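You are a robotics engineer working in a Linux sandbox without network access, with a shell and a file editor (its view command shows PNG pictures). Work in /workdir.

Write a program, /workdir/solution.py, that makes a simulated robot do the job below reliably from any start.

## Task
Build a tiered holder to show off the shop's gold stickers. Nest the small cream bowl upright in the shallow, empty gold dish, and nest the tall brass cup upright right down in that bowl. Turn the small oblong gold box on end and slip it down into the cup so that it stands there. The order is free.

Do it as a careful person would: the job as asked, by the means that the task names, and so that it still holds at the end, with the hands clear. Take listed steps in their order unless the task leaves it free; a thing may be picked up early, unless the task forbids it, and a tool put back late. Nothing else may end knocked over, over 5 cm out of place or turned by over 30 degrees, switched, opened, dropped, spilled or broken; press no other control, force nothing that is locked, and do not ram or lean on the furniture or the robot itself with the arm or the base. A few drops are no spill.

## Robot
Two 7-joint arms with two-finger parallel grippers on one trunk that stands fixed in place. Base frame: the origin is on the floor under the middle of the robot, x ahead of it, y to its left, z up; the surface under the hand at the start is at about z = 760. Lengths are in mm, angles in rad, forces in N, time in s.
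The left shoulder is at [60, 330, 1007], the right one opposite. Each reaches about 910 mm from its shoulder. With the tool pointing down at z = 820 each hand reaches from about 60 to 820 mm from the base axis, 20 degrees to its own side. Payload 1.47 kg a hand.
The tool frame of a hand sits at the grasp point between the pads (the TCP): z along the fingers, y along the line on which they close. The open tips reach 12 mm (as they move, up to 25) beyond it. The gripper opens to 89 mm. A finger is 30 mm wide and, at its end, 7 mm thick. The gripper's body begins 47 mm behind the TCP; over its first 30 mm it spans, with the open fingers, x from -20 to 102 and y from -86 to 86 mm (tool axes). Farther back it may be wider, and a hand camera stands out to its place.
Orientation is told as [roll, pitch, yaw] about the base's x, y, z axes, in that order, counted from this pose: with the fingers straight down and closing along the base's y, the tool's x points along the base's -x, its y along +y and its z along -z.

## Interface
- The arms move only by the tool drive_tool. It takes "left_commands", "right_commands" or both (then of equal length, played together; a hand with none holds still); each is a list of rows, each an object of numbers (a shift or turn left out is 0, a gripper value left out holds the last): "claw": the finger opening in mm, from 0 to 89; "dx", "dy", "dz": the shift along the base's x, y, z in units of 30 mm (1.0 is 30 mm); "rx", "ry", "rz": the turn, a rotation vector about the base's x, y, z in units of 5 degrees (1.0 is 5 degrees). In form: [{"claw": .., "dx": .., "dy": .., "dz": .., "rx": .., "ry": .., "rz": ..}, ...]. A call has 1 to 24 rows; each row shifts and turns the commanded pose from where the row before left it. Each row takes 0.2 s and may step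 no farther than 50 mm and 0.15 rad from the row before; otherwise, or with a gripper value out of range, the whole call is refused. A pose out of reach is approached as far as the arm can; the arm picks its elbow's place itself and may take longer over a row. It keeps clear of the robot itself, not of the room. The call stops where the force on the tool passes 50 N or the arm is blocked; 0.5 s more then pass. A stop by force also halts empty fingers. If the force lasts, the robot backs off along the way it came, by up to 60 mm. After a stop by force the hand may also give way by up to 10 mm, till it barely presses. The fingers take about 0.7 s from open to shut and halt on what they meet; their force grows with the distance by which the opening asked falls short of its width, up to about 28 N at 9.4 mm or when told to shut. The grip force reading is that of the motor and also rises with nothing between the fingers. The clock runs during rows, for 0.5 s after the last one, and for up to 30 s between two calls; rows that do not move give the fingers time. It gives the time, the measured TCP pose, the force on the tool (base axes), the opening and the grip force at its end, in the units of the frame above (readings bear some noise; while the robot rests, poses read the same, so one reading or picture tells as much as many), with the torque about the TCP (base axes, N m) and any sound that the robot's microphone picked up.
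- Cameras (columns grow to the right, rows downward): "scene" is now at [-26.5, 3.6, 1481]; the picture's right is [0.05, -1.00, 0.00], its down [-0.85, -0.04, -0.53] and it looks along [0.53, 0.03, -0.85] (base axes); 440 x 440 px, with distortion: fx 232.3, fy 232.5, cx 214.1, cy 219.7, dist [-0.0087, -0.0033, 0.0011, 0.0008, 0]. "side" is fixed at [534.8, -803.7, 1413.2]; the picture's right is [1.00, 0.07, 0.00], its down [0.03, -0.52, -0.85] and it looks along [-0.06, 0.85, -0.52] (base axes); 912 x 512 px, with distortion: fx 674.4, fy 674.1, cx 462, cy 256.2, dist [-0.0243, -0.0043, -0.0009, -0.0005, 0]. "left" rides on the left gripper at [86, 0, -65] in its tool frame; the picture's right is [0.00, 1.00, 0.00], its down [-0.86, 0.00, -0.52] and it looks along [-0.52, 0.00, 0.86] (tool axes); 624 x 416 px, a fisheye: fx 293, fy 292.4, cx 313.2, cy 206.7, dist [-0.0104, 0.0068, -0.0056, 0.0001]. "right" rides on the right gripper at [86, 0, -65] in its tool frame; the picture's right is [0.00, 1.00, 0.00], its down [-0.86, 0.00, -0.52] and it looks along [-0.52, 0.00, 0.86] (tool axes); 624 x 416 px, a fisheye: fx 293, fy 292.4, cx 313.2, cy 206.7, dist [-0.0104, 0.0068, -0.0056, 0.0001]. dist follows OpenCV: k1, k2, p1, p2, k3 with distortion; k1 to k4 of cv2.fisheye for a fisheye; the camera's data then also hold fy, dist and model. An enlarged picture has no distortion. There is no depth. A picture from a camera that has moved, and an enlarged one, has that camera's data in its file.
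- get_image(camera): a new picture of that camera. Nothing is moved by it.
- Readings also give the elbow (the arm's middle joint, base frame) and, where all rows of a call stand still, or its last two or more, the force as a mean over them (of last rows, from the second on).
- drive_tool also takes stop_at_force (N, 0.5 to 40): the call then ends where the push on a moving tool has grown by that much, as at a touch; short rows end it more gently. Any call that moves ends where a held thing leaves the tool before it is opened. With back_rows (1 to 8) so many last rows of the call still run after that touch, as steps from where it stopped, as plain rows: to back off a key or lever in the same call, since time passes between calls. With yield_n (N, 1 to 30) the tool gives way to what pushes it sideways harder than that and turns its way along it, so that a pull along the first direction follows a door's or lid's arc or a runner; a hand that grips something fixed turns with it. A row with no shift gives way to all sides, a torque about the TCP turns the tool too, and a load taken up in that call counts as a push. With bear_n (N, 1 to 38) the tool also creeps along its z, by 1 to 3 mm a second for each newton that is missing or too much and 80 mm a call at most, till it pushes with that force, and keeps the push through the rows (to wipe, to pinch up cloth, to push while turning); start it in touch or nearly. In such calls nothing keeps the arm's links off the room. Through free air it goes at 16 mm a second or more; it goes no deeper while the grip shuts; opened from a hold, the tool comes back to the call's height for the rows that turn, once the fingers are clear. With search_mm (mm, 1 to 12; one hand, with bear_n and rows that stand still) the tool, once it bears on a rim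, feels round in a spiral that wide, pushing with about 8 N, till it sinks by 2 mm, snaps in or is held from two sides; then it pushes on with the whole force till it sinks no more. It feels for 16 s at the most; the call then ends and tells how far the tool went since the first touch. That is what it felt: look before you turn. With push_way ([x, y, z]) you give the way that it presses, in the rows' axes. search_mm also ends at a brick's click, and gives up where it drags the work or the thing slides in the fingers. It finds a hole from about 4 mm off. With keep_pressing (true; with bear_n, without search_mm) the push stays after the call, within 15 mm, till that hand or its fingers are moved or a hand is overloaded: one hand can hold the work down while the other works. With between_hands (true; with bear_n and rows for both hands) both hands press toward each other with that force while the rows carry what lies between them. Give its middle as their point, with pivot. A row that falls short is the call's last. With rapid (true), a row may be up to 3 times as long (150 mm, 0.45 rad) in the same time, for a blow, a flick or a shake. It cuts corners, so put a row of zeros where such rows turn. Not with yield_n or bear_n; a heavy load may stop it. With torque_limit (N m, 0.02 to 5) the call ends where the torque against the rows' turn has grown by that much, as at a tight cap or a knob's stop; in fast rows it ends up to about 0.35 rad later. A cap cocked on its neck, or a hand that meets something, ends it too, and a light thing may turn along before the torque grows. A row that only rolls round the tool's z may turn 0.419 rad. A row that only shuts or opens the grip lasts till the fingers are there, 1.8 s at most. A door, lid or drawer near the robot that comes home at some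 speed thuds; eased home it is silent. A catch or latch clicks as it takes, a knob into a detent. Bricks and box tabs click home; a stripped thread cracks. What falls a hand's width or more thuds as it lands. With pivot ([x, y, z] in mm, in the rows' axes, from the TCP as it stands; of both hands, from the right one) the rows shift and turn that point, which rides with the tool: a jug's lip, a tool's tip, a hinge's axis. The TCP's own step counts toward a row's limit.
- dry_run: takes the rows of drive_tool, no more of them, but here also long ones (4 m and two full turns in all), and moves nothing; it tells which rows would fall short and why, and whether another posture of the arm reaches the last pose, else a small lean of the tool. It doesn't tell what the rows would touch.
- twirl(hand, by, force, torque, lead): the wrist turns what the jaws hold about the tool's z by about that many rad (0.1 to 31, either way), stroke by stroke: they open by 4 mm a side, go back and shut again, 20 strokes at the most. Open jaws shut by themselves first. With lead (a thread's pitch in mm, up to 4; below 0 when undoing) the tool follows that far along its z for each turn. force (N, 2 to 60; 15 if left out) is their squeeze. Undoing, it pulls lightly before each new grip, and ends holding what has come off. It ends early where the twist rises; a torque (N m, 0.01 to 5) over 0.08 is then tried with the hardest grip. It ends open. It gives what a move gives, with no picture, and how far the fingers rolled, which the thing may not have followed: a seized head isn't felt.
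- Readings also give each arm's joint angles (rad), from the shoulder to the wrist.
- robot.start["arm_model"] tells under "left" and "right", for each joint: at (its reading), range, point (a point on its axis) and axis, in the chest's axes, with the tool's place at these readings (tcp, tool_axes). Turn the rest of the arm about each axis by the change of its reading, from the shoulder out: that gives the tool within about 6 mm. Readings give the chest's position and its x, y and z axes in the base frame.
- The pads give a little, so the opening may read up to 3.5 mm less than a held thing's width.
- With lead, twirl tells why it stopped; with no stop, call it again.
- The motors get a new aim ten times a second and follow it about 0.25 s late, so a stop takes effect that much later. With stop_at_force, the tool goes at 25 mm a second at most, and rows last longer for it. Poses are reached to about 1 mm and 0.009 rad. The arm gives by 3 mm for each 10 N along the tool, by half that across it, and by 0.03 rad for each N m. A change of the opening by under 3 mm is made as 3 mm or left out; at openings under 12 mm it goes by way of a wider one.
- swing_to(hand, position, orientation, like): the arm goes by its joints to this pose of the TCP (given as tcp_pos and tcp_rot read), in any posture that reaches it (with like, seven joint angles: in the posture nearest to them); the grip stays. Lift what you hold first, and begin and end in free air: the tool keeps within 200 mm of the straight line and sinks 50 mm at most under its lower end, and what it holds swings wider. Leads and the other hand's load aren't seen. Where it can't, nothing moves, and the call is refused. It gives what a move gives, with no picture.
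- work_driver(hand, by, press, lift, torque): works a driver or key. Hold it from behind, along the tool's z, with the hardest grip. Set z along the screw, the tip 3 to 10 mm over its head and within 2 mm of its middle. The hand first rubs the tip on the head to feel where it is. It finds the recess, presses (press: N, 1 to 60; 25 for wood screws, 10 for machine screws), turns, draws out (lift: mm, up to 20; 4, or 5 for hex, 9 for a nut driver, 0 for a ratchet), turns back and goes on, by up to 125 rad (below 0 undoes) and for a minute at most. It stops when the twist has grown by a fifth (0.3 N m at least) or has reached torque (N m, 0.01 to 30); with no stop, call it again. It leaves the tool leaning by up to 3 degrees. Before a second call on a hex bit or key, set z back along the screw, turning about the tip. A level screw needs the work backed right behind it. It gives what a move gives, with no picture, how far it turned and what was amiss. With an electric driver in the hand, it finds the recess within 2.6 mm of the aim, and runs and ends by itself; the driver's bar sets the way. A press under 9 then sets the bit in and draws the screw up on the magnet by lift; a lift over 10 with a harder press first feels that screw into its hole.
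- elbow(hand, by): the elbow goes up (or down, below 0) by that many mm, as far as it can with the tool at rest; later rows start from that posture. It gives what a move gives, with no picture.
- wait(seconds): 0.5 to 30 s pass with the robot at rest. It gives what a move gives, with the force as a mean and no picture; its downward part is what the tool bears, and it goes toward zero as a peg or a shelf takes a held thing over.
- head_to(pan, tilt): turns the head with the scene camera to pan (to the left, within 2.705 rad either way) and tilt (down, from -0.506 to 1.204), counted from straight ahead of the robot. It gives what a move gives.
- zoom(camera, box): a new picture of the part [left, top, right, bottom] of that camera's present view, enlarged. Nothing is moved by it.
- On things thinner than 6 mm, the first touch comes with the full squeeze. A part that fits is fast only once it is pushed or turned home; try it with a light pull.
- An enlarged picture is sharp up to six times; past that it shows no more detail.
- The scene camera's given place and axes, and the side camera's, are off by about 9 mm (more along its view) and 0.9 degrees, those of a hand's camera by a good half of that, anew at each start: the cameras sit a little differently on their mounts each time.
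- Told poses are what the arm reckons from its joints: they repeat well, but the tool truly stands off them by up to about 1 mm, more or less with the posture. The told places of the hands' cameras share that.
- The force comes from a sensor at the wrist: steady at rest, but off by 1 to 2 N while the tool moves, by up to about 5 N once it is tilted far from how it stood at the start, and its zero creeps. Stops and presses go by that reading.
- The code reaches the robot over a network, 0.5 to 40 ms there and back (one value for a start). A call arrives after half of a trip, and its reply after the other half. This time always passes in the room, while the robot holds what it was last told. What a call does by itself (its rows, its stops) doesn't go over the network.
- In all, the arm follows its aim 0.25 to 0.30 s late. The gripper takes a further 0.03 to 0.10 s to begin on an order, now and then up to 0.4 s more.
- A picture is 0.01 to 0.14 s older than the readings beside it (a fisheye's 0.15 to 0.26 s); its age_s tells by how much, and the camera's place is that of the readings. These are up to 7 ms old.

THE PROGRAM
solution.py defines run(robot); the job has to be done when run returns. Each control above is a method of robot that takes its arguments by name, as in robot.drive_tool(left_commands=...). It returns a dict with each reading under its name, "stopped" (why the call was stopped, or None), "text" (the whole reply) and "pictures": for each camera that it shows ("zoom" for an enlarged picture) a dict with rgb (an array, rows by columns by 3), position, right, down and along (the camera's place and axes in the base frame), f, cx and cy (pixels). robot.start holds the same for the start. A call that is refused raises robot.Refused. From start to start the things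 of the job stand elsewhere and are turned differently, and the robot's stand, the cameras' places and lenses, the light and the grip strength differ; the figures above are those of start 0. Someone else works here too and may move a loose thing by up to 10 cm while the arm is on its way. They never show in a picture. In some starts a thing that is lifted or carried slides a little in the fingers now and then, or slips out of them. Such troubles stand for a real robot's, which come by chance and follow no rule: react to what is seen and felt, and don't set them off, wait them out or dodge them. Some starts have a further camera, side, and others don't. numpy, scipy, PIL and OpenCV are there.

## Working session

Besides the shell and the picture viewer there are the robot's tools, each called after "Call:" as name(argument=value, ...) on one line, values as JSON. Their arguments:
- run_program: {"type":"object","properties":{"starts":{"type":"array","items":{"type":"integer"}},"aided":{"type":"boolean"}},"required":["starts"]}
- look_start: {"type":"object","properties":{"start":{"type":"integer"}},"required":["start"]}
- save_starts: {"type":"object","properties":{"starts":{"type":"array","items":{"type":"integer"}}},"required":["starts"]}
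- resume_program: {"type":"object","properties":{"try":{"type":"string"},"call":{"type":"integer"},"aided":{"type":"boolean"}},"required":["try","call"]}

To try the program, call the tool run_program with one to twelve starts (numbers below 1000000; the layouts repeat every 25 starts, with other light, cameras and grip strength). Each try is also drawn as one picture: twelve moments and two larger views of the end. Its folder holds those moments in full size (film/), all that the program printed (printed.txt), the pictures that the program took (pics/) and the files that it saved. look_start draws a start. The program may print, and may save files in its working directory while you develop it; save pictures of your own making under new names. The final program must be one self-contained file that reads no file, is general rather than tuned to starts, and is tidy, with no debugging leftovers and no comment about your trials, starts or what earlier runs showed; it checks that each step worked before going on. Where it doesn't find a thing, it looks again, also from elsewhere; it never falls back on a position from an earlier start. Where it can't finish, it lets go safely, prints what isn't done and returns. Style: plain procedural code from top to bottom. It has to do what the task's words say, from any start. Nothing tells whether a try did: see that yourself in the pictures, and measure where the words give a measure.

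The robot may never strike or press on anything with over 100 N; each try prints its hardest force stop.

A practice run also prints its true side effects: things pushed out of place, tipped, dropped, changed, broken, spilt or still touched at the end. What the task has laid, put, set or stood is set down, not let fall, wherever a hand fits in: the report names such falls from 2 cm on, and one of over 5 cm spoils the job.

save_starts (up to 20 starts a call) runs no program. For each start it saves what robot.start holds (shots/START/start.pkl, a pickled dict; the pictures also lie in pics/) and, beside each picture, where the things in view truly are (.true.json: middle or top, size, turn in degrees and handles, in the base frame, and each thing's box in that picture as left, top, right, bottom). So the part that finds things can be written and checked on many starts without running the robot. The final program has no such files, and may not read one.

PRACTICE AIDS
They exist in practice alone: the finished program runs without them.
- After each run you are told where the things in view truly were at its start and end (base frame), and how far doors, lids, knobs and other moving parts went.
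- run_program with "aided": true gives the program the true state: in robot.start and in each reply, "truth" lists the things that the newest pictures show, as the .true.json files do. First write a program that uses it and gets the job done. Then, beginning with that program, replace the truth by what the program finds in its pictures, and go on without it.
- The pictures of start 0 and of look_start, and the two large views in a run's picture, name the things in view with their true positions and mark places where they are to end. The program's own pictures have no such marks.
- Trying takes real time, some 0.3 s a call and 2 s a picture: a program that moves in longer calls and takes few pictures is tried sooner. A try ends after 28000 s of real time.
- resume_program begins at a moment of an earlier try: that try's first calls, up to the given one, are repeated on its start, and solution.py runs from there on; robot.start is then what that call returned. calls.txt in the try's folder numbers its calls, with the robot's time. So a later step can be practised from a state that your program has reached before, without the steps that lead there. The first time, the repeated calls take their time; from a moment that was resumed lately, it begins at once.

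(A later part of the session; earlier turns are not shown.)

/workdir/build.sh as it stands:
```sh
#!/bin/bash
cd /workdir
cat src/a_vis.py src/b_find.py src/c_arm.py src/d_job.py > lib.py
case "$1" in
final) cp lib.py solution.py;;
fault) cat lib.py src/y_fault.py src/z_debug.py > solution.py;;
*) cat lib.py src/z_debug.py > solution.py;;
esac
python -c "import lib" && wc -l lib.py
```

Call:
run_program(starts=[300,301,302,303,304,305,306,307,308,309,310,311])

```text
start 300: the program ran to its end; ended at 315 s after 212 calls; force stops 0; side effects: none; picture: runs/019_start300/film.png
truly, at the start (base frame, mm): small bowl middle [226.0, -188.0, 784.0], turned -86.0 degrees; coin dish top [379.0, 45.0, 762.0], turned 32.0 degrees; brass cup middle [283.0, 260.0, 810.0], turned -125.0 degrees; bead bowl top [226.0, -188.0, 765.0], turned -86.0 degrees; gold sticker box middle [817.0, -17.0, 775.0], turned -92.0 degrees; brass cup top [283.0, 260.0, 764.0], turned -125.0 degrees; wooden rubber stamp middle [490.0, -200.0, 799.0], turned -90.0 degrees; sticker pack middle [496.0, 145.0, 817.0], turned -90.0 degrees; sticker pack middle [524.0, 150.0, 819.0], turned -90.0 degrees; sticker pack middle [538.0, 155.0, 821.0], turned -90.0 degrees; kraft card middle [500.0, -70.0, 760.0], turned -93.0 degrees; sticker pack middle [552.0, 163.0, 817.0], turned -90.0 degrees; coin dish middle [379.0, 45.0, 769.0], turned 32.0 degrees; sticker pack middle [566.0, 148.0, 817.0], turned -90.0 degrees; sticker pack middle [582.0, 132.0, 825.0], turned -90.0 degrees; sticker pack middle [595.0, 145.0, 819.0], turned -90.0 degrees
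truly, at the end (base frame, mm): small bowl middle [379.0, 48.0, 788.0], turned -82.0 degrees; coin dish top [379.0, 45.0, 762.0], turned 32.0 degrees; brass cup middle [378.0, 48.0, 831.0], turned -124.0 degrees; bead bowl top [379.0, 48.0, 769.0], turned -82.0 degrees; gold sticker box middle [379.0, 47.0, 835.0], turned -52.0 degrees; brass cup top [379.0, 48.0, 785.0], turned -124.0 degrees; wrapping cloth middle [339.0, -681.0, 760.0], its own corners [[183.0, -522.0, 761.0], [181.0, -825.0, 761.0], [485.0, -833.0, 761.0], [487.0, -531.0, 761.0]], 100% lying open; box lid middle [265.0, 835.0, 857.0], turned -87.0 degrees; polishing block middle [400.0, 750.0, 786.0], turned -90.0 degrees; eraser middle [485.0, 675.0, 766.0], turned -20.0 degrees; gift box middle [265.0, 835.0, 808.0], turned -87.0 degrees; backing card middle [540.0, -460.0, 761.0], turned -92.0 degrees; polish tin lid middle [400.0, 845.0, 783.0], turned -90.0 degrees; postal scale tare button middle [529.0, -755.0, 779.0], slid to -0.0 (shut 0.0, open 2.0); ink pad middle [540.0, -330.0, 768.0], turned -90.0 degrees; beeswax polish tin middle [400.0, 845.0, 773.0], turned -90.0 degrees
truly, parts that move: wrapping drawer slides from 0 (shut) to 300 (open) mm: 0 at the start, 0 to 0 on the way, 0 at the end; postal scale tare button slides from 0 (shut) to 2 (open) mm: -0 at the start, -0 to -0 on the way, -0 at the end; tape drawer slides from 0 (shut) to 300 (open) mm: 0 at the start, 0 to 0 on the way, 0 at the end
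While working on the bowl: the bowl is no longer where it was
The bowl stands in the dish.
The cup stands in the bowl.
The box stands in the cup.

start 301: the program ran to its end; ended at 336 s after 219 calls; force stops 0; side effects: none; picture: runs/019_start301/film.png
truly, at the start (base frame, mm): small bowl middle [233.0, -161.0, 784.0], turned -96.0 degrees; coin dish top [356.0, 44.0, 762.0], turned 150.0 degrees; brass cup middle [323.0, 244.0, 810.0], turned 85.0 degrees; bead bowl top [233.0, -161.0, 765.0], turned -96.0 degrees; gold sticker box middle [817.0, -17.0, 775.0], turned -92.0 degrees; brass cup top [323.0, 244.0, 764.0], turned 85.0 degrees; sticker pack middle [496.0, 145.0, 817.0], turned -90.0 degrees; sticker pack middle [524.0, 150.0, 819.0], turned -90.0 degrees; sticker pack middle [538.0, 155.0, 821.0], turned -90.0 degrees; sticker pack middle [552.0, 163.0, 817.0], turned -90.0 degrees; sticker pack middle [566.0, 148.0, 817.0], turned -90.0 degrees; sticker pack middle [582.0, 132.0, 825.0], turned -90.0 degrees; sticker pack middle [595.0, 145.0, 819.0], turned -90.0 degrees; sticker pack middle [609.0, 134.0, 822.0], turned -90.0 degrees; clear tray middle [552.0, 148.0, 785.0], turned -90.0 degrees; wooden rubber stamp middle [490.0, -200.0, 799.0], turned -90.0 degrees
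truly, at the end (base frame, mm): small bowl middle [357.0, 42.0, 788.0], turned -95.0 degrees; coin dish top [356.0, 44.0, 762.0], turned 150.0 degrees; brass cup middle [357.0, 42.0, 831.0], turned 83.0 degrees; bead bowl top [357.0, 42.0, 769.0], turned -95.0 degrees; gold sticker box middle [355.0, 43.0, 835.0], turned -79.0 degrees; brass cup top [358.0, 42.0, 785.0], turned 83.0 degrees; wrapping cloth middle [339.0, -681.0, 760.0], its own corners [[183.0, -522.0, 761.0], [181.0, -825.0, 761.0], [485.0, -833.0, 761.0], [487.0, -531.0, 761.0]], 100% lying open; box lid middle [265.0, 835.0, 857.0], turned -87.0 degrees; polishing block middle [400.0, 750.0, 786.0], turned -90.0 degrees; eraser middle [485.0, 675.0, 766.0], turned -20.0 degrees; gift box middle [265.0, 835.0, 808.0], turned -87.0 degrees; backing card middle [540.0, -460.0, 761.0], turned -92.0 degrees; card drawer middle [380.0, 633.0, 659.0], slid to 0.0 (shut 0.0, open 300.0); polish tin lid middle [400.0, 845.0, 783.0], turned -90.0 degrees; postal scale tare button middle [529.0, -755.0, 779.0], slid to -0.0 (shut 0.0, open 2.0); ink pad middle [540.0, -330.0, 768.0], turned -90.0 degrees
truly, parts that move: card drawer slides from 0 (shut) to 300 (open) mm: 0 at the start, 0 to 0 on the way, 0 at the end; wrapping drawer slides from 0 (shut) to 300 (open) mm: 0 at the start, 0 to 0 on the way, 0 at the end; postal scale tare button slides from 0 (shut) to 2 (open) mm: -0 at the start, -0 to -0 on the way, -0 at the end; tape drawer slides from 0 (shut) to 300 (open) mm: 0 at the start, 0 to 0 on the way, 0 at the end
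While working on the box: stopped in row 5 (left hand): the held thing left the tool; the commanded pose is now the measured one
The bowl stands in the dish.
The cup stands in the bowl.
The box stands in the cup.

start 302: the program ran to its end; ended at 324 s after 218 calls; force stops 0; side effects: none; picture: runs/019_start302/film.png
truly, at the start (base frame, mm): small bowl middle [346.0, -238.0, 784.0], turned -174.0 degrees; coin dish top [367.0, -19.0, 762.0], turned 43.0 degrees; brass cup middle [398.0, 196.0, 810.0], turned -119.0 degrees; bead bowl top [346.0, -238.0, 765.0], turned -174.0 degrees; gold sticker box middle [817.0, 33.0, 775.0], turned -92.0 degrees; brass cup top [398.0, 196.0, 764.0], turned -119.0 degrees; sticker pack middle [496.0, 195.0, 817.0], turned -90.0 degrees; sticker pack middle [524.0, 200.0, 819.0], turned -90.0 degrees; sticker pack middle [538.0, 205.0, 821.0], turned -90.0 degrees; sticker pack middle [552.0, 213.0, 817.0], turned -90.0 degrees; sticker pack middle [566.0, 198.0, 817.0], turned -90.0 degrees; sticker pack middle [582.0, 182.0, 825.0], turned -90.0 degrees; wooden rubber stamp middle [490.0, -150.0, 799.0], turned -90.0 degrees; sticker pack middle [595.0, 195.0, 819.0], turned -90.0 degrees; sticker pack middle [609.0, 184.0, 822.0], turned -90.0 degrees; clear tray middle [552.0, 198.0, 785.0], turned -90.0 degrees
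truly, at the end (base frame, mm): small bowl middle [368.0, -19.0, 788.0], turned 148.0 degrees; coin dish top [367.0, -19.0, 762.0], turned 44.0 degrees; brass cup middle [368.0, -19.0, 831.0], turned -118.0 degrees; bead bowl top [368.0, -19.0, 769.0], turned 148.0 degrees; gold sticker box middle [366.0, -17.0, 835.0], turned -32.0 degrees; brass cup top [369.0, -20.0, 785.0], turned -118.0 degrees; wrapping cloth middle [339.0, -631.0, 760.0], its own corners [[183.0, -472.0, 761.0], [181.0, -775.0, 761.0], [485.0, -783.0, 761.0], [487.0, -481.0, 761.0]], 100% lying open; polishing block middle [400.0, 800.0, 786.0], turned -90.0 degrees; box lid middle [265.0, 885.0, 857.0], turned -87.0 degrees; eraser middle [485.0, 725.0, 766.0], turned -20.0 degrees; postal scale tare button middle [529.0, -705.0, 779.0], slid to -0.0 (shut 0.0, open 2.0); backing card middle [540.0, -410.0, 761.0], turned -92.0 degrees; gift box middle [265.0, 885.0, 808.0], turned -87.0 degrees; card drawer middle [380.0, 683.0, 659.0], slid to 0.0 (shut 0.0, open 300.0)
truly, parts that move: stamp frame slides from 0 (shut) to 14 (open) mm: -0 at the start, -0 to -0 on the way, -0 at the end; wrapping drawer slides from 0 (shut) to 300 (open) mm: 0 at the start, 0 to 0 on the way, 0 at the end; postal scale tare button slides from 0 (shut) to 2 (open) mm: -0 at the start, -0 to -0 on the way, -0 at the end; tape drawer slides from 0 (shut) to 300 (open) mm: 0 at the start, 0 to 0 on the way, 0 at the end; card drawer slides from 0 (shut) to 300 (open) mm: 0 at the start, 0 to 0 on the way, 0 at the end
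While working on the bowl: the bowl is no longer where it was
The bowl stands in the dish.
The cup stands in the bowl.
The box stands in the cup.

start 303: the program ran to its end; ended at 288 s after 190 calls; force stops 0; side effects: none; picture: runs/019_start303/film.png
truly, at the start (base frame, mm): small bowl middle [290.0, -234.0, 784.0], turned -164.0 degrees; coin dish top [356.0, -3.0, 762.0], turned 154.0 degrees; brass cup middle [322.0, 244.0, 810.0], turned -34.0 degrees; bead bowl top [290.0, -234.0, 765.0], turned -164.0 degrees; gold sticker box middle [817.0, 33.0, 775.0], turned -92.0 degrees; brass cup top [322.0, 244.0, 764.0], turned -34.0 degrees; sticker pack middle [496.0, 195.0, 817.0], turned -90.0 degrees; sticker pack middle [524.0, 200.0, 819.0], turned -90.0 degrees; wooden rubber stamp middle [490.0, -150.0, 799.0], turned -90.0 degrees; sticker pack middle [538.0, 205.0, 821.0], turned -90.0 degrees; sticker pack middle [552.0, 213.0, 817.0], turned -90.0 degrees; sticker pack middle [582.0, 182.0, 825.0], turned -90.0 degrees; sticker pack middle [566.0, 198.0, 817.0], turned -90.0 degrees; coin dish middle [356.0, -3.0, 769.0], turned 154.0 degrees; sticker pack middle [595.0, 195.0, 819.0], turned -90.0 degrees; sticker pack middle [609.0, 184.0, 822.0], turned -90.0 degrees
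truly, at the end (base frame, mm): small bowl middle [355.0, -1.0, 788.0], turned -144.0 degrees; coin dish top [356.0, -3.0, 762.0], turned 154.0 degrees; brass cup middle [355.0, 0.0, 831.0], turned -35.0 degrees; bead bowl top [355.0, -1.0, 769.0], turned -144.0 degrees; gold sticker box middle [353.0, 2.0, 835.0], turned -12.0 degrees; brass cup top [356.0, -1.0, 785.0], turned -35.0 degrees; wrapping cloth middle [339.0, -631.0, 760.0], its own corners [[183.0, -472.0, 761.0], [181.0, -775.0, 761.0], [485.0, -783.0, 761.0], [487.0, -481.0, 761.0]], 100% lying open; polishing block middle [400.0, 800.0, 786.0], turned -90.0 degrees; box lid middle [265.0, 885.0, 857.0], turned -87.0 degrees; eraser middle [485.0, 725.0, 766.0], turned -20.0 degrees; postal scale tare button middle [529.0, -705.0, 779.0], slid to -0.0 (shut 0.0, open 2.0); backing card middle [540.0, -410.0, 761.0], turned -92.0 degrees; gift box middle [265.0, 885.0, 808.0], turned -87.0 degrees; card drawer middle [380.0, 683.0, 659.0], slid to 0.0 (shut 0.0, open 300.0)
truly, parts that move: card drawer slides from 0 (shut) to 300 (open) mm: 0 at the start, 0 to 0 on the way, 0 at the end; stamp frame slides from 0 (shut) to 14 (open) mm: -0 at the start, -0 to -0 on the way, -0 at the end; wrapping drawer slides from 0 (shut) to 300 (open) mm: 0 at the start, 0 to 0 on the way, 0 at the end; postal scale tare button slides from 0 (shut) to 2 (open) mm: -0 at the start, -0 to -0 on the way, -0 at the end; tape drawer slides from 0 (shut) to 300 (open) mm: 0 at the start, 0 to 0 on the way, 0 at the end
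The bowl stands in the dish.
The cup stands in the bowl.
The box stands in the cup.

start 304: the program ran to its end; ended at 346 s after 223 calls; force stops 0; side effects: none; picture: runs/019_start304/film.png
truly, at the start (base frame, mm): small bowl middle [298.0, -125.0, 784.0], turned 119.0 degrees; coin dish top [242.0, 107.0, 762.0], turned -16.0 degrees; brass cup middle [409.0, 211.0, 810.0], turned 173.0 degrees; bead bowl top [298.0, -125.0, 765.0], turned 119.0 degrees; gold sticker box middle [817.0, 83.0, 775.0], turned -92.0 degrees; brass cup top [409.0, 211.0, 764.0], turned 173.0 degrees; sticker pack middle [496.0, 245.0, 817.0], turned -90.0 degrees; sticker pack middle [524.0, 250.0, 819.0], turned -90.0 degrees; sticker pack middle [538.0, 255.0, 821.0], turned -90.0 degrees; wooden rubber stamp middle [490.0, -100.0, 799.0], turned -90.0 degrees; sticker pack middle [552.0, 263.0, 817.0], turned -90.0 degrees; sticker pack middle [566.0, 248.0, 817.0], turned -90.0 degrees; sticker pack middle [582.0, 232.0, 825.0], turned -90.0 degrees; sticker pack middle [595.0, 245.0, 819.0], turned -90.0 degrees; sticker pack middle [609.0, 234.0, 822.0], turned -90.0 degrees; clear tray middle [552.0, 248.0, 785.0], turned -90.0 degrees
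truly, at the end (base frame, mm): small bowl middle [241.0, 107.0, 788.0], turned 119.0 degrees; coin dish top [242.0, 107.0, 762.0], turned -16.0 degrees; brass cup middle [241.0, 107.0, 831.0], turned 177.0 degrees; bead bowl top [241.0, 107.0, 769.0], turned 119.0 degrees; gold sticker box middle [242.0, 110.0, 835.0], turned -172.0 degrees; brass cup top [241.0, 106.0, 785.0], turned 177.0 degrees; wrapping cloth middle [339.0, -581.0, 760.0], its own corners [[183.0, -422.0, 761.0], [181.0, -725.0, 761.0], [485.0, -733.0, 761.0], [487.0, -431.0, 761.0]], 100% lying open; postal scale tare button middle [529.0, -655.0, 779.0], slid to -0.0 (shut 0.0, open 2.0); eraser middle [485.0, 775.0, 766.0], turned -20.0 degrees; polishing block middle [400.0, 850.0, 786.0], turned -90.0 degrees; backing card middle [540.0, -360.0, 761.0], turned -92.0 degrees; sticker pack middle [496.0, 245.0, 817.0], turned -90.0 degrees; box lid middle [265.0, 935.0, 857.0], turned -87.0 degrees; postal scale middle [615.0, -600.0, 769.0], turned -90.0 degrees
truly, parts that move: stamp frame slides from 0 (shut) to 14 (open) mm: -0 at the start, -0 to -0 on the way, -0 at the end; wrapping drawer slides from 0 (shut) to 300 (open) mm: 0 at the start, 0 to 0 on the way, 0 at the end; postal scale tare button slides from 0 (shut) to 2 (open) mm: -0 at the start, -0 to -0 on the way, -0 at the end; tape drawer slides from 0 (shut) to 300 (open) mm: 0 at the start, 0 to 0 on the way, 0 at the end
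The bowl stands in the dish.
The cup stands in the bowl.
The box stands in the cup.

start 305: the program ran to its end; ended at 331 s after 216 calls; force stops 1, the hardest at 50 N; side effects: none; picture: runs/019_start305/film.png
truly, at the start (base frame, mm): small bowl middle [327.0, -181.0, 784.0], turned 76.0 degrees; coin dish top [380.0, -8.0, 762.0], turned -171.0 degrees; brass cup middle [416.0, 275.0, 810.0], turned -17.0 degrees; bead bowl top [327.0, -181.0, 765.0], turned 76.0 degrees; gold sticker box middle [817.0, 83.0, 775.0], turned -92.0 degrees; brass cup top [416.0, 275.0, 764.0], turned -17.0 degrees; wooden rubber stamp middle [490.0, -100.0, 799.0], turned -90.0 degrees; sticker pack middle [496.0, 245.0, 817.0], turned -90.0 degrees; sticker pack middle [524.0, 250.0, 819.0], turned -90.0 degrees; sticker pack middle [538.0, 255.0, 821.0], turned -90.0 degrees; sticker pack middle [552.0, 263.0, 817.0], turned -90.0 degrees; sticker pack middle [582.0, 232.0, 825.0], turned -90.0 degrees; coin dish middle [380.0, -8.0, 769.0], turned -171.0 degrees; sticker pack middle [566.0, 248.0, 817.0], turned -90.0 degrees; ink pad middle [540.0, -230.0, 768.0], turned -90.0 degrees; sticker pack middle [595.0, 245.0, 819.0], turned -90.0 degrees
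truly, at the end (base frame, mm): small bowl middle [379.0, -6.0, 788.0], turned 96.0 degrees; coin dish top [380.0, -8.0, 762.0], turned -171.0 degrees; brass cup middle [379.0, -6.0, 831.0], turned -15.0 degrees; bead bowl top [379.0, -6.0, 769.0], turned 96.0 degrees; gold sticker box middle [380.0, -3.0, 835.0], turned -12.0 degrees; brass cup top [379.0, -7.0, 785.0], turned -15.0 degrees; wrapping cloth middle [339.0, -581.0, 760.0], its own corners [[183.0, -422.0, 761.0], [181.0, -725.0, 761.0], [485.0, -733.0, 761.0], [487.0, -431.0, 761.0]], 100% lying open; postal scale tare button middle [529.0, -655.0, 779.0], slid to -0.0 (shut 0.0, open 2.0); eraser middle [485.0, 775.0, 766.0], turned -20.0 degrees; polishing block middle [400.0, 850.0, 786.0], turned -90.0 degrees; backing card middle [540.0, -360.0, 761.0], turned -92.0 degrees; sticker pack middle [496.0, 245.0, 817.0], turned -90.0 degrees; postal scale middle [615.0, -600.0, 769.0], turned -90.0 degrees
truly, parts that move: stamp frame slides from 0 (shut) to 14 (open) mm: -0 at the start, -0 to -0 on the way, -0 at the end; wrapping drawer slides from 0 (shut) to 300 (open) mm: 0 at the start, 0 to 0 on the way, 0 at the end; postal scale tare button slides from 0 (shut) to 2 (open) mm: -0 at the start, -0 to -0 on the way, -0 at the end; tape drawer slides from 0 (shut) to 300 (open) mm: 0 at the start, 0 to 0 on the way, 0 at the end
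While working on the box: stopped in row 2 (left hand): the force on the tool passed its limit at 50 N (the readings are from after the stop); the commanded pose is now the measured one
The bowl stands in the dish.
The cup stands in the bowl.
The box stands in the cup.

start 306: the program ran to its end; ended at 290 s after 189 calls; force stops 0; side effects: none; picture: runs/019_start306/film.png
truly, at the start (base frame, mm): small bowl middle [307.0, -253.0, 784.0], turned 72.0 degrees; coin dish top [339.0, 16.0, 762.0], turned -6.0 degrees; brass cup middle [266.0, 180.0, 810.0], turned 75.0 degrees; bead bowl top [307.0, -253.0, 765.0], turned 72.0 degrees; gold sticker box middle [817.0, 33.0, 775.0], turned -92.0 degrees; brass cup top [266.0, 180.0, 764.0], turned 75.0 degrees; sticker pack middle [496.0, 195.0, 817.0], turned -90.0 degrees; wooden rubber stamp middle [490.0, -150.0, 799.0], turned -90.0 degrees; sticker pack middle [524.0, 200.0, 819.0], turned -90.0 degrees; sticker pack middle [538.0, 205.0, 821.0], turned -90.0 degrees; ink pad middle [540.0, -280.0, 768.0], turned -90.0 degrees; sticker pack middle [552.0, 213.0, 817.0], turned -90.0 degrees; sticker pack middle [566.0, 198.0, 817.0], turned -90.0 degrees; sticker pack middle [582.0, 182.0, 825.0], turned -90.0 degrees; coin dish middle [339.0, 16.0, 769.0], turned -6.0 degrees; sticker pack middle [595.0, 195.0, 819.0], turned -90.0 degrees
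truly, at the end (base frame, mm): small bowl middle [340.0, 17.0, 788.0], turned 71.0 degrees; coin dish top [339.0, 16.0, 762.0], turned -6.0 degrees; brass cup middle [340.0, 17.0, 831.0], turned 78.0 degrees; bead bowl top [340.0, 17.0, 769.0], turned 71.0 degrees; gold sticker box middle [337.0, 18.0, 835.0], turned -12.0 degrees; brass cup top [341.0, 16.0, 785.0], turned 78.0 degrees; wrapping cloth middle [339.0, -631.0, 760.0], its own corners [[183.0, -472.0, 761.0], [181.0, -775.0, 761.0], [485.0, -783.0, 761.0], [487.0, -481.0, 761.0]], 100% lying open; polishing block middle [400.0, 800.0, 786.0], turned -90.0 degrees; box lid middle [265.0, 885.0, 857.0], turned -87.0 degrees; eraser middle [485.0, 725.0, 766.0], turned -20.0 degrees; postal scale tare button middle [529.0, -705.0, 779.0], slid to -0.0 (shut 0.0, open 2.0); backing card middle [540.0, -410.0, 761.0], turned -92.0 degrees; gift box middle [265.0, 885.0, 808.0], turned -87.0 degrees; card drawer middle [380.0, 683.0, 659.0], slid to 0.0 (shut 0.0, open 300.0)
truly, parts that move: card drawer slides from 0 (shut) to 300 (open) mm: 0 at the start, 0 to 0 on the way, 0 at the end; stamp frame slides from 0 (shut) to 14 (open) mm: -0 at the start, -0 to -0 on the way, -0 at the end; wrapping drawer slides from 0 (shut) to 300 (open) mm: 0 at the start, 0 to 0 on the way, 0 at the end; postal scale tare button slides from 0 (shut) to 2 (open) mm: -0 at the start, -0 to -0 on the way, -0 at the end; tape drawer slides from 0 (shut) to 300 (open) mm: 0 at the start, 0 to 0 on the way, 0 at the end
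The bowl stands in the dish.
The cup stands in the bowl.
The box stands in the cup.

start 307: the program ran to its end; ended at 301 s after 194 calls; force stops 0; side effects: none; picture: runs/019_start307/film.png
truly, at the start (base frame, mm): small bowl middle [338.0, -186.0, 784.0], turned 175.0 degrees; coin dish top [334.0, 10.0, 762.0], turned 5.0 degrees; brass cup middle [245.0, 211.0, 810.0], turned 85.0 degrees; bead bowl top [338.0, -186.0, 765.0], turned 175.0 degrees; gold sticker box middle [817.0, 33.0, 775.0], turned -92.0 degrees; brass cup top [245.0, 211.0, 764.0], turned 85.0 degrees; sticker pack middle [496.0, 195.0, 817.0], turned -90.0 degrees; sticker pack middle [524.0, 200.0, 819.0], turned -90.0 degrees; sticker pack middle [538.0, 205.0, 821.0], turned -90.0 degrees; sticker pack middle [552.0, 213.0, 817.0], turned -90.0 degrees; sticker pack middle [566.0, 198.0, 817.0], turned -90.0 degrees; sticker pack middle [582.0, 182.0, 825.0], turned -90.0 degrees; wooden rubber stamp middle [490.0, -150.0, 799.0], turned -90.0 degrees; sticker pack middle [595.0, 195.0, 819.0], turned -90.0 degrees; sticker pack middle [609.0, 184.0, 822.0], turned -90.0 degrees; clear tray middle [552.0, 198.0, 785.0], turned -90.0 degrees
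truly, at the end (base frame, mm): small bowl middle [336.0, 10.0, 788.0], turned 174.0 degrees; coin dish top [334.0, 10.0, 762.0], turned 5.0 degrees; brass cup middle [335.0, 10.0, 831.0], turned 83.0 degrees; bead bowl top [336.0, 10.0, 769.0], turned 174.0 degrees; gold sticker box middle [332.0, 11.0, 835.0], turned -152.0 degrees; brass cup top [336.0, 9.0, 785.0], turned 83.0 degrees; wrapping cloth middle [339.0, -631.0, 760.0], its own corners [[183.0, -472.0, 761.0], [181.0, -775.0, 761.0], [485.0, -783.0, 761.0], [487.0, -481.0, 761.0]], 100% lying open; polishing block middle [400.0, 800.0, 786.0], turned -90.0 degrees; box lid middle [265.0, 885.0, 857.0], turned -87.0 degrees; eraser middle [485.0, 725.0, 766.0], turned -20.0 degrees; postal scale tare button middle [529.0, -705.0, 779.0], slid to -0.0 (shut 0.0, open 2.0); backing card middle [540.0, -410.0, 761.0], turned -92.0 degrees; gift box middle [265.0, 885.0, 808.0], turned -87.0 degrees; card drawer middle [380.0, 683.0, 659.0], slid to 0.0 (shut 0.0, open 300.0)
truly, parts that move: stamp frame slides from 0 (shut) to 14 (open) mm: -0 at the start, -0 to -0 on the way, -0 at the end; wrapping drawer slides from 0 (shut) to 300 (open) mm: 0 at the start, 0 to 0 on the way, 0 at the end; postal scale tare button slides from 0 (shut) to 2 (open) mm: -0 at the start, -0 to -0 on the way, -0 at the end; card drawer slides from 0 (shut) to 300 (open) mm: 0 at the start, 0 to 0 on the way, 0 at the end; tape drawer slides from 0 (shut) to 300 (open) mm: 0 at the start, 0 to 0 on the way, 0 at the end
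The bowl stands in the dish.
The cup stands in the bowl.
The box stands in the cup.

start 308: the program ran to its end; ended at 325 s after 212 calls; force stops 0; side effects: none; picture: runs/019_start308/film.png
truly, at the start (base frame, mm): small bowl middle [235.0, -218.0, 784.0], turned -79.0 degrees; coin dish top [338.0, -1.0, 762.0], turned -45.0 degrees; brass cup middle [401.0, 221.0, 810.0], turned -145.0 degrees; bead bowl top [235.0, -218.0, 765.0], turned -79.0 degrees; gold sticker box middle [817.0, 33.0, 775.0], turned -92.0 degrees; brass cup top [401.0, 221.0, 764.0], turned -145.0 degrees; sticker pack middle [496.0, 195.0, 817.0], turned -90.0 degrees; sticker pack middle [524.0, 200.0, 819.0], turned -90.0 degrees; sticker pack middle [538.0, 205.0, 821.0], turned -90.0 degrees; sticker pack middle [552.0, 213.0, 817.0], turned -90.0 degrees; sticker pack middle [566.0, 198.0, 817.0], turned -90.0 degrees; sticker pack middle [582.0, 182.0, 825.0], turned -90.0 degrees; sticker pack middle [595.0, 195.0, 819.0], turned -90.0 degrees; sticker pack middle [609.0, 184.0, 822.0], turned -90.0 degrees; wooden rubber stamp middle [490.0, -150.0, 799.0], turned -90.0 degrees; clear tray middle [552.0, 198.0, 785.0], turned -90.0 degrees
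truly, at the end (base frame, mm): small bowl middle [338.0, -1.0, 788.0], turned -60.0 degrees; coin dish top [338.0, -1.0, 762.0], turned -45.0 degrees; brass cup middle [338.0, 0.0, 831.0], turned -149.0 degrees; bead bowl top [338.0, -1.0, 769.0], turned -60.0 degrees; gold sticker box middle [336.0, 3.0, 835.0], turned -151.0 degrees; brass cup top [338.0, -2.0, 785.0], turned -149.0 degrees; wrapping cloth middle [339.0, -631.0, 760.0], its own corners [[183.0, -472.0, 761.0], [181.0, -775.0, 761.0], [485.0, -783.0, 761.0], [487.0, -481.0, 761.0]], 100% lying open; polishing block middle [400.0, 800.0, 786.0], turned -90.0 degrees; box lid middle [265.0, 885.0, 857.0], turned -87.0 degrees; eraser middle [485.0, 725.0, 766.0], turned -20.0 degrees; postal scale tare button middle [529.0, -705.0, 779.0], slid to -0.0 (shut 0.0, open 2.0); backing card middle [540.0, -410.0, 761.0], turned -92.0 degrees; gift box middle [265.0, 885.0, 808.0], turned -87.0 degrees; card drawer middle [380.0, 683.0, 659.0], slid to 0.0 (shut 0.0, open 300.0)
truly, parts that move: card drawer slides from 0 (shut) to 300 (open) mm: 0 at the start, 0 to 0 on the way, 0 at the end; stamp frame slides from 0 (shut) to 14 (open) mm: -0 at the start, -0 to -0 on the way, -0 at the end; wrapping drawer slides from 0 (shut) to 300 (open) mm: 0 at the start, 0 to 0 on the way, 0 at the end; postal scale tare button slides from 0 (shut) to 2 (open) mm: -0 at the start, -0 to -0 on the way, -0 at the end; tape drawer slides from 0 (shut) to 300 (open) mm: 0 at the start, 0 to 0 on the way, 0 at the end
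While working on the cup: the cup is no longer where it was
The bowl stands in the dish.
The cup stands in the bowl.
The box stands in the cup.

start 309: the program ran to its end; ended at 321 s after 202 calls; force stops 0; side effects: none; picture: runs/019_start309/film.png
truly, at the start (base frame, mm): small bowl middle [299.0, -252.0, 784.0], turned -76.0 degrees; coin dish top [261.0, -8.0, 762.0], turned -119.0 degrees; brass cup middle [338.0, 199.0, 810.0], turned 40.0 degrees; bead bowl top [299.0, -252.0, 765.0], turned -76.0 degrees; gold sticker box middle [817.0, -17.0, 775.0], turned -92.0 degrees; brass cup top [338.0, 199.0, 764.0], turned 40.0 degrees; sticker pack middle [496.0, 145.0, 817.0], turned -90.0 degrees; sticker pack middle [524.0, 150.0, 819.0], turned -90.0 degrees; sticker pack middle [538.0, 155.0, 821.0], turned -90.0 degrees; sticker pack middle [552.0, 163.0, 817.0], turned -90.0 degrees; sticker pack middle [566.0, 148.0, 817.0], turned -90.0 degrees; sticker pack middle [582.0, 132.0, 825.0], turned -90.0 degrees; sticker pack middle [595.0, 145.0, 819.0], turned -90.0 degrees; sticker pack middle [609.0, 134.0, 822.0], turned -90.0 degrees; clear tray middle [552.0, 148.0, 785.0], turned -90.0 degrees; wooden rubber stamp middle [490.0, -200.0, 799.0], turned -90.0 degrees
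truly, at the end (base frame, mm): small bowl middle [263.0, -8.0, 788.0], turned -96.0 degrees; coin dish top [261.0, -8.0, 762.0], turned -119.0 degrees; brass cup middle [263.0, -7.0, 831.0], turned 38.0 degrees; bead bowl top [263.0, -8.0, 769.0], turned -96.0 degrees; gold sticker box middle [264.0, -5.0, 835.0], turned -171.0 degrees; brass cup top [263.0, -9.0, 785.0], turned 38.0 degrees; wrapping cloth middle [339.0, -681.0, 760.0], its own corners [[183.0, -522.0, 761.0], [181.0, -825.0, 761.0], [485.0, -833.0, 761.0], [487.0, -531.0, 761.0]], 100% lying open; box lid middle [265.0, 835.0, 857.0], turned -87.0 degrees; polishing block middle [400.0, 750.0, 786.0], turned -90.0 degrees; eraser middle [485.0, 675.0, 766.0], turned -20.0 degrees; gift box middle [265.0, 835.0, 808.0], turned -87.0 degrees; backing card middle [540.0, -460.0, 761.0], turned -92.0 degrees; polish tin lid middle [400.0, 845.0, 783.0], turned -90.0 degrees; postal scale tare button middle [529.0, -755.0, 779.0], slid to -0.0 (shut 0.0, open 2.0); ink pad middle [540.0, -330.0, 768.0], turned -90.0 degrees; beeswax polish tin middle [400.0, 845.0, 773.0], turned -90.0 degrees
truly, parts that move: wrapping drawer slides from 0 (shut) to 300 (open) mm: 0 at the start, 0 to 0 on the way, 0 at the end; postal scale tare button slides from 0 (shut) to 2 (open) mm: -0 at the start, -0 to -0 on the way, -0 at the end; tape drawer slides from 0 (shut) to 300 (open) mm: 0 at the start, 0 to 0 on the way, 0 at the end
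The bowl stands in the dish.
The cup stands in the bowl.
The box stands in the cup.

start 310: the program ran to its end; ended at 319 s after 216 calls; force stops 0; side effects: none; picture: runs/019_start310/film.png
truly, at the start (base frame, mm): small bowl middle [356.0, -242.0, 784.0], turned -170.0 degrees; coin dish top [280.0, -50.0, 762.0], turned 118.0 degrees; brass cup middle [299.0, 152.0, 810.0], turned -173.0 degrees; bead bowl top [356.0, -242.0, 765.0], turned -170.0 degrees; gold sticker box middle [817.0, 33.0, 775.0], turned -92.0 degrees; brass cup top [299.0, 152.0, 764.0], turned -173.0 degrees; wooden rubber stamp middle [490.0, -150.0, 799.0], turned -90.0 degrees; ink pad middle [540.0, -280.0, 768.0], turned -90.0 degrees; sticker pack middle [496.0, 195.0, 817.0], turned -90.0 degrees; sticker pack middle [524.0, 200.0, 819.0], turned -90.0 degrees; sticker pack middle [538.0, 205.0, 821.0], turned -90.0 degrees; sticker pack middle [552.0, 213.0, 817.0], turned -90.0 degrees; coin dish middle [280.0, -50.0, 769.0], turned 118.0 degrees; sticker pack middle [582.0, 182.0, 825.0], turned -90.0 degrees; sticker pack middle [566.0, 198.0, 817.0], turned -90.0 degrees; backing card middle [540.0, -410.0, 761.0], turned -92.0 degrees
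truly, at the end (base frame, mm): small bowl middle [278.0, -49.0, 788.0], turned 178.0 degrees; coin dish top [280.0, -50.0, 762.0], turned 118.0 degrees; brass cup middle [278.0, -49.0, 831.0], turned -171.0 degrees; bead bowl top [278.0, -49.0, 769.0], turned 178.0 degrees; gold sticker box middle [277.0, -48.0, 835.0], turned -32.0 degrees; brass cup top [279.0, -49.0, 785.0], turned -171.0 degrees; wrapping cloth middle [339.0, -631.0, 760.0], its own corners [[183.0, -472.0, 761.0], [181.0, -775.0, 761.0], [485.0, -783.0, 761.0], [487.0, -481.0, 761.0]], 100% lying open; polishing block middle [400.0, 800.0, 786.0], turned -90.0 degrees; box lid middle [265.0, 885.0, 857.0], turned -87.0 degrees; eraser middle [485.0, 725.0, 766.0], turned -20.0 degrees; postal scale tare button middle [529.0, -705.0, 779.0], slid to -0.0 (shut 0.0, open 2.0); backing card middle [540.0, -410.0, 761.0], turned -92.0 degrees; gift box middle [265.0, 885.0, 808.0], turned -87.0 degrees; card drawer middle [380.0, 683.0, 659.0], slid to 0.0 (shut 0.0, open 300.0)
truly, parts that move: stamp frame slides from 0 (shut) to 14 (open) mm: -0 at the start, -0 to -0 on the way, -0 at the end; wrapping drawer slides from 0 (shut) to 300 (open) mm: 0 at the start, 0 to 0 on the way, 0 at the end; postal scale tare button slides from 0 (shut) to 2 (open) mm: -0 at the start, -0 to -0 on the way, -0 at the end; tape drawer slides from 0 (shut) to 300 (open) mm: 0 at the start, 0 to 0 on the way, 0 at the end; card drawer slides from 0 (shut) to 300 (open) mm: 0 at the start, 0 to 0 on the way, 0 at the end
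While working on the bowl: the fingers missed the bowl
The bowl stands in the dish.
The cup stands in the bowl.
The box stands in the cup.

start 311: the program ran to its end; ended at 328 s after 219 calls; force stops 0; side effects: none; picture: runs/019_start311/film.png
truly, at the start (base frame, mm): small bowl middle [332.0, -197.0, 784.0], turned -142.0 degrees; coin dish top [356.0, 57.0, 762.0], turned -91.0 degrees; brass cup middle [303.0, 250.0, 810.0], turned 128.0 degrees; bead bowl top [332.0, -197.0, 765.0], turned -142.0 degrees; gold sticker box middle [817.0, 33.0, 775.0], turned -92.0 degrees; brass cup top [303.0, 250.0, 764.0], turned 128.0 degrees; sticker pack middle [496.0, 195.0, 817.0], turned -90.0 degrees; sticker pack middle [524.0, 200.0, 819.0], turned -90.0 degrees; sticker pack middle [538.0, 205.0, 821.0], turned -90.0 degrees; sticker pack middle [552.0, 213.0, 817.0], turned -90.0 degrees; sticker pack middle [566.0, 198.0, 817.0], turned -90.0 degrees; sticker pack middle [582.0, 182.0, 825.0], turned -90.0 degrees; sticker pack middle [595.0, 195.0, 819.0], turned -90.0 degrees; sticker pack middle [609.0, 184.0, 822.0], turned -90.0 degrees; clear tray middle [552.0, 198.0, 785.0], turned -90.0 degrees; coin dish middle [356.0, 57.0, 769.0], turned -91.0 degrees
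truly, at the end (base frame, mm): small bowl middle [356.0, 59.0, 788.0], turned -147.0 degrees; coin dish top [356.0, 57.0, 762.0], turned -91.0 degrees; brass cup middle [356.0, 59.0, 831.0], turned 129.0 degrees; bead bowl top [356.0, 59.0, 769.0], turned -147.0 degrees; gold sticker box middle [355.0, 61.0, 835.0], turned -32.0 degrees; brass cup top [356.0, 58.0, 785.0], turned 129.0 degrees; wrapping cloth middle [339.0, -631.0, 760.0], its own corners [[183.0, -472.0, 761.0], [181.0, -775.0, 761.0], [485.0, -783.0, 761.0], [487.0, -481.0, 761.0]], 100% lying open; polishing block middle [400.0, 800.0, 786.0], turned -90.0 degrees; box lid middle [265.0, 885.0, 857.0], turned -87.0 degrees; eraser middle [485.0, 725.0, 766.0], turned -20.0 degrees; postal scale tare button middle [529.0, -705.0, 779.0], slid to -0.0 (shut 0.0, open 2.0); backing card middle [540.0, -410.0, 761.0], turned -92.0 degrees; wrapping drawer middle [380.0, -403.0, 659.0], slid to 0.0 (shut 0.0, open 300.0); gift box middle [265.0, 885.0, 808.0], turned -87.0 degrees; card drawer middle [380.0, 683.0, 659.0], slid to 0.0 (shut 0.0, open 300.0)
truly, parts that move: card drawer slides from 0 (shut) to 300 (open) mm: 0 at the start, 0 to 0 on the way, 0 at the end; stamp frame slides from 0 (shut) to 14 (open) mm: -0 at the start, -0 to -0 on the way, -0 at the end; wrapping drawer slides from 0 (shut) to 300 (open) mm: 0 at the start, 0 to 0 on the way, 0 at the end; postal scale tare button slides from 0 (shut) to 2 (open) mm: -0 at the start, -0 to -0 on the way, -0 at the end; tape drawer slides from 0 (shut) to 300 (open) mm: 0 at the start, 0 to 0 on the way, 0 at the end
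While working on the bowl: the fingers missed the bowl
The bowl stands in the dish.
The cup stands in the bowl.
The box stands in the cup.
```

```bash
cd /workdir && cp solution.py final_019.py && head -3 runs/019_start305/calls.txt | cut -c1-250; grep -n "passed its limit" runs/019_start305/calls.txt | cut -c1-250; wc -l runs/019_start305/calls.txt; sed -n 140,175p runs/019_start305/calls.txt | cut -c1-170; ls runs/019_start305/pics | tail -22 | tr '\n' ' '
```

```text
1 3.2 s swing_to
2 4.4 s swing_to
3 5.5 s wait
216 runs/019_start305/calls.txt
140 205.9 s drive_tool
141 206.8 s drive_tool
142 211.2 s drive_tool
143 215.8 s drive_tool
144 222.4 s drive_tool
145 225.2 s drive_tool
146 226.2 s wait
147 226.3 s get_image
148 227.2 s drive_tool
149 228.2 s wait
150 228.2 s get_image
151 229.1 s drive_tool
152 230.1 s drive_tool
153 231.6 s drive_tool
154 232.6 s drive_tool
155 233.9 s drive_tool
156 235.5 s drive_tool
157 237.3 s swing_to
158 238.1 s drive_tool
159 239.1 s wait
160 239.1 s get_image
161 240.9 s drive_tool
162 241.9 s wait
163 242.0 s get_image
164 245.7 s drive_tool
165 246.5 s drive_tool
166 248.4 s swing_to
167 250.2 s drive_tool
168 251.2 s wait
169 251.2 s get_image
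170 252.3 s drive_tool
171 254.5 s drive_tool
172 255.7 s drive_tool
173 257.2 s drive_tool
174 258.5 s drive_tool
175 259.5 s drive_tool
174_left.json 174_left.png 177_left.json 177_left.png 188_left.json 188_left.png 191_left.json 191_left.png 198_left.json 198_left.png 212_left.json 212_left.png 215_left.json 215_left.png 222_left.json 222_left.png 232_left.json 232_left.png 244_left.json 244_left.png 247_left.json 247_left.png 
```

```bash
cd /workdir && ./build.sh
```

```text
1151 lib.py
```

Call:
run_program(starts=[305,304,309], aided=true)

```text
start 305: the program ran to its end; ended at 285 s after 190 calls; force stops 0; side effects: none; picture: runs/020_start305/film.png
truly, at the start (base frame, mm): small bowl middle [327.0, -181.0, 784.0], turned 76.0 degrees; coin dish top [380.0, -8.0, 762.0], turned -171.0 degrees; brass cup middle [416.0, 275.0, 810.0], turned -17.0 degrees; bead bowl top [327.0, -181.0, 765.0], turned 76.0 degrees; gold sticker box middle [817.0, 83.0, 775.0], turned -92.0 degrees; brass cup top [416.0, 275.0, 764.0], turned -17.0 degrees; wooden rubber stamp middle [490.0, -100.0, 799.0], turned -90.0 degrees; sticker pack middle [496.0, 245.0, 817.0], turned -90.0 degrees; sticker pack middle [524.0, 250.0, 819.0], turned -90.0 degrees; sticker pack middle [538.0, 255.0, 821.0], turned -90.0 degrees; sticker pack middle [552.0, 263.0, 817.0], turned -90.0 degrees; sticker pack middle [582.0, 232.0, 825.0], turned -90.0 degrees; coin dish middle [380.0, -8.0, 769.0], turned -171.0 degrees; sticker pack middle [566.0, 248.0, 817.0], turned -90.0 degrees; ink pad middle [540.0, -230.0, 768.0], turned -90.0 degrees; sticker pack middle [595.0, 245.0, 819.0], turned -90.0 degrees
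truly, at the end (base frame, mm): small bowl middle [379.0, -6.0, 788.0], turned 99.0 degrees; coin dish top [380.0, -8.0, 762.0], turned -171.0 degrees; brass cup middle [379.0, -6.0, 831.0], turned -13.0 degrees; bead bowl top [379.0, -6.0, 769.0], turned 99.0 degrees; gold sticker box middle [379.0, -4.0, 835.0], turned -11.0 degrees; brass cup top [379.0, -7.0, 785.0], turned -13.0 degrees; wrapping cloth middle [339.0, -581.0, 760.0], its own corners [[183.0, -422.0, 761.0], [181.0, -725.0, 761.0], [485.0, -733.0, 761.0], [487.0, -431.0, 761.0]], 100% lying open; postal scale tare button middle [529.0, -655.0, 779.0], slid to -0.0 (shut 0.0, open 2.0); eraser middle [485.0, 775.0, 766.0], turned -20.0 degrees; polishing block middle [400.0, 850.0, 786.0], turned -90.0 degrees; backing card middle [540.0, -360.0, 761.0], turned -92.0 degrees; sticker pack middle [496.0, 245.0, 817.0], turned -90.0 degrees; postal scale middle [615.0, -600.0, 769.0], turned -90.0 degrees
truly, parts that move: stamp frame slides from 0 (shut) to 14 (open) mm: -0 at the start, -0 to -0 on the way, -0 at the end; wrapping drawer slides from 0 (shut) to 300 (open) mm: 0 at the start, 0 to 0 on the way, 0 at the end; postal scale tare button slides from 0 (shut) to 2 (open) mm: -0 at the start, -0 to -0 on the way, -0 at the end; tape drawer slides from 0 (shut) to 300 (open) mm: 0 at the start, 0 to 0 on the way, 0 at the end
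The bowl stands in the dish.
The cup stands in the bowl.
The box stands in the cup.

start 304: the program ran to its end; ended at 341 s after 223 calls; force stops 0; side effects: none; picture: runs/020_start304/film.png
truly, at the start (base frame, mm): small bowl middle [298.0, -125.0, 784.0], turned 119.0 degrees; coin dish top [242.0, 107.0, 762.0], turned -16.0 degrees; brass cup middle [409.0, 211.0, 810.0], turned 173.0 degrees; bead bowl top [298.0, -125.0, 765.0], turned 119.0 degrees; gold sticker box middle [817.0, 83.0, 775.0], turned -92.0 degrees; brass cup top [409.0, 211.0, 764.0], turned 173.0 degrees; sticker pack middle [496.0, 245.0, 817.0], turned -90.0 degrees; sticker pack middle [524.0, 250.0, 819.0], turned -90.0 degrees; sticker pack middle [538.0, 255.0, 821.0], turned -90.0 degrees; wooden rubber stamp middle [490.0, -100.0, 799.0], turned -90.0 degrees; sticker pack middle [552.0, 263.0, 817.0], turned -90.0 degrees; sticker pack middle [566.0, 248.0, 817.0], turned -90.0 degrees; sticker pack middle [582.0, 232.0, 825.0], turned -90.0 degrees; sticker pack middle [595.0, 245.0, 819.0], turned -90.0 degrees; sticker pack middle [609.0, 234.0, 822.0], turned -90.0 degrees; clear tray middle [552.0, 248.0, 785.0], turned -90.0 degrees
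truly, at the end (base frame, mm): small bowl middle [242.0, 107.0, 788.0], turned 120.0 degrees; coin dish top [242.0, 107.0, 762.0], turned -16.0 degrees; brass cup middle [242.0, 108.0, 831.0], turned 177.0 degrees; bead bowl top [242.0, 107.0, 769.0], turned 120.0 degrees; gold sticker box middle [244.0, 111.0, 835.0], turned -11.0 degrees; brass cup top [242.0, 106.0, 785.0], turned 177.0 degrees; wrapping cloth middle [339.0, -581.0, 760.0], its own corners [[183.0, -422.0, 761.0], [181.0, -725.0, 761.0], [485.0, -733.0, 761.0], [487.0, -431.0, 761.0]], 100% lying open; postal scale tare button middle [529.0, -655.0, 779.0], slid to -0.0 (shut 0.0, open 2.0); eraser middle [485.0, 775.0, 766.0], turned -20.0 degrees; backing card middle [540.0, -360.0, 761.0], turned -92.0 degrees; polishing block middle [400.0, 850.0, 786.0], turned -90.0 degrees; sticker pack middle [496.0, 245.0, 817.0], turned -90.0 degrees; postal scale middle [615.0, -600.0, 769.0], turned -90.0 degrees; box lid middle [265.0, 935.0, 857.0], turned -87.0 degrees
truly, parts that move: stamp frame slides from 0 (shut) to 14 (open) mm: -0 at the start, -0 to -0 on the way, -0 at the end; wrapping drawer slides from 0 (shut) to 300 (open) mm: 0 at the start, 0 to 0 on the way, 0 at the end; postal scale tare button slides from 0 (shut) to 2 (open) mm: -0 at the start, -0 to -0 on the way, -0 at the end; tape drawer slides from 0 (shut) to 300 (open) mm: 0 at the start, 0 to 0 on the way, 0 at the end
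The bowl stands in the dish.
The cup stands in the bowl.
The box stands in the cup.

start 309: the program ran to its end; ended at 317 s after 202 calls; force stops 0; side effects: none; picture: runs/020_start309/film.png
truly, at the start (base frame, mm): small bowl middle [299.0, -252.0, 784.0], turned -76.0 degrees; coin dish top [261.0, -8.0, 762.0], turned -119.0 degrees; brass cup middle [338.0, 199.0, 810.0], turned 40.0 degrees; bead bowl top [299.0, -252.0, 765.0], turned -76.0 degrees; gold sticker box middle [817.0, -17.0, 775.0], turned -92.0 degrees; brass cup top [338.0, 199.0, 764.0], turned 40.0 degrees; sticker pack middle [496.0, 145.0, 817.0], turned -90.0 degrees; sticker pack middle [524.0, 150.0, 819.0], turned -90.0 degrees; sticker pack middle [538.0, 155.0, 821.0], turned -90.0 degrees; sticker pack middle [552.0, 163.0, 817.0], turned -90.0 degrees; sticker pack middle [566.0, 148.0, 817.0], turned -90.0 degrees; sticker pack middle [582.0, 132.0, 825.0], turned -90.0 degrees; sticker pack middle [595.0, 145.0, 819.0], turned -90.0 degrees; sticker pack middle [609.0, 134.0, 822.0], turned -90.0 degrees; clear tray middle [552.0, 148.0, 785.0], turned -90.0 degrees; wooden rubber stamp middle [490.0, -200.0, 799.0], turned -90.0 degrees
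truly, at the end (base frame, mm): small bowl middle [264.0, -7.0, 788.0], turned -97.0 degrees; coin dish top [261.0, -8.0, 762.0], turned -119.0 degrees; brass cup middle [264.0, -6.0, 831.0], turned 37.0 degrees; bead bowl top [264.0, -7.0, 769.0], turned -97.0 degrees; gold sticker box middle [264.0, -5.0, 835.0], turned -53.0 degrees; brass cup top [264.0, -8.0, 785.0], turned 37.0 degrees; wrapping cloth middle [339.0, -681.0, 760.0], its own corners [[183.0, -522.0, 761.0], [181.0, -825.0, 761.0], [485.0, -833.0, 761.0], [487.0, -531.0, 761.0]], 100% lying open; box lid middle [265.0, 835.0, 857.0], turned -87.0 degrees; polishing block middle [400.0, 750.0, 786.0], turned -90.0 degrees; eraser middle [485.0, 675.0, 766.0], turned -20.0 degrees; gift box middle [265.0, 835.0, 808.0], turned -87.0 degrees; backing card middle [540.0, -460.0, 761.0], turned -92.0 degrees; polish tin lid middle [400.0, 845.0, 783.0], turned -90.0 degrees; postal scale tare button middle [529.0, -755.0, 779.0], slid to -0.0 (shut 0.0, open 2.0); ink pad middle [540.0, -330.0, 768.0], turned -90.0 degrees; beeswax polish tin middle [400.0, 845.0, 773.0], turned -90.0 degrees
truly, parts that move: wrapping drawer slides from 0 (shut) to 300 (open) mm: 0 at the start, 0 to 0 on the way, 0 at the end; postal scale tare button slides from 0 (shut) to 2 (open) mm: -0 at the start, -0 to -0 on the way, -0 at the end; tape drawer slides from 0 (shut) to 300 (open) mm: 0 at the start, 0 to 0 on the way, 0 at the end
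The bowl stands in the dish.
The cup stands in the bowl.
The box stands in the cup.
```

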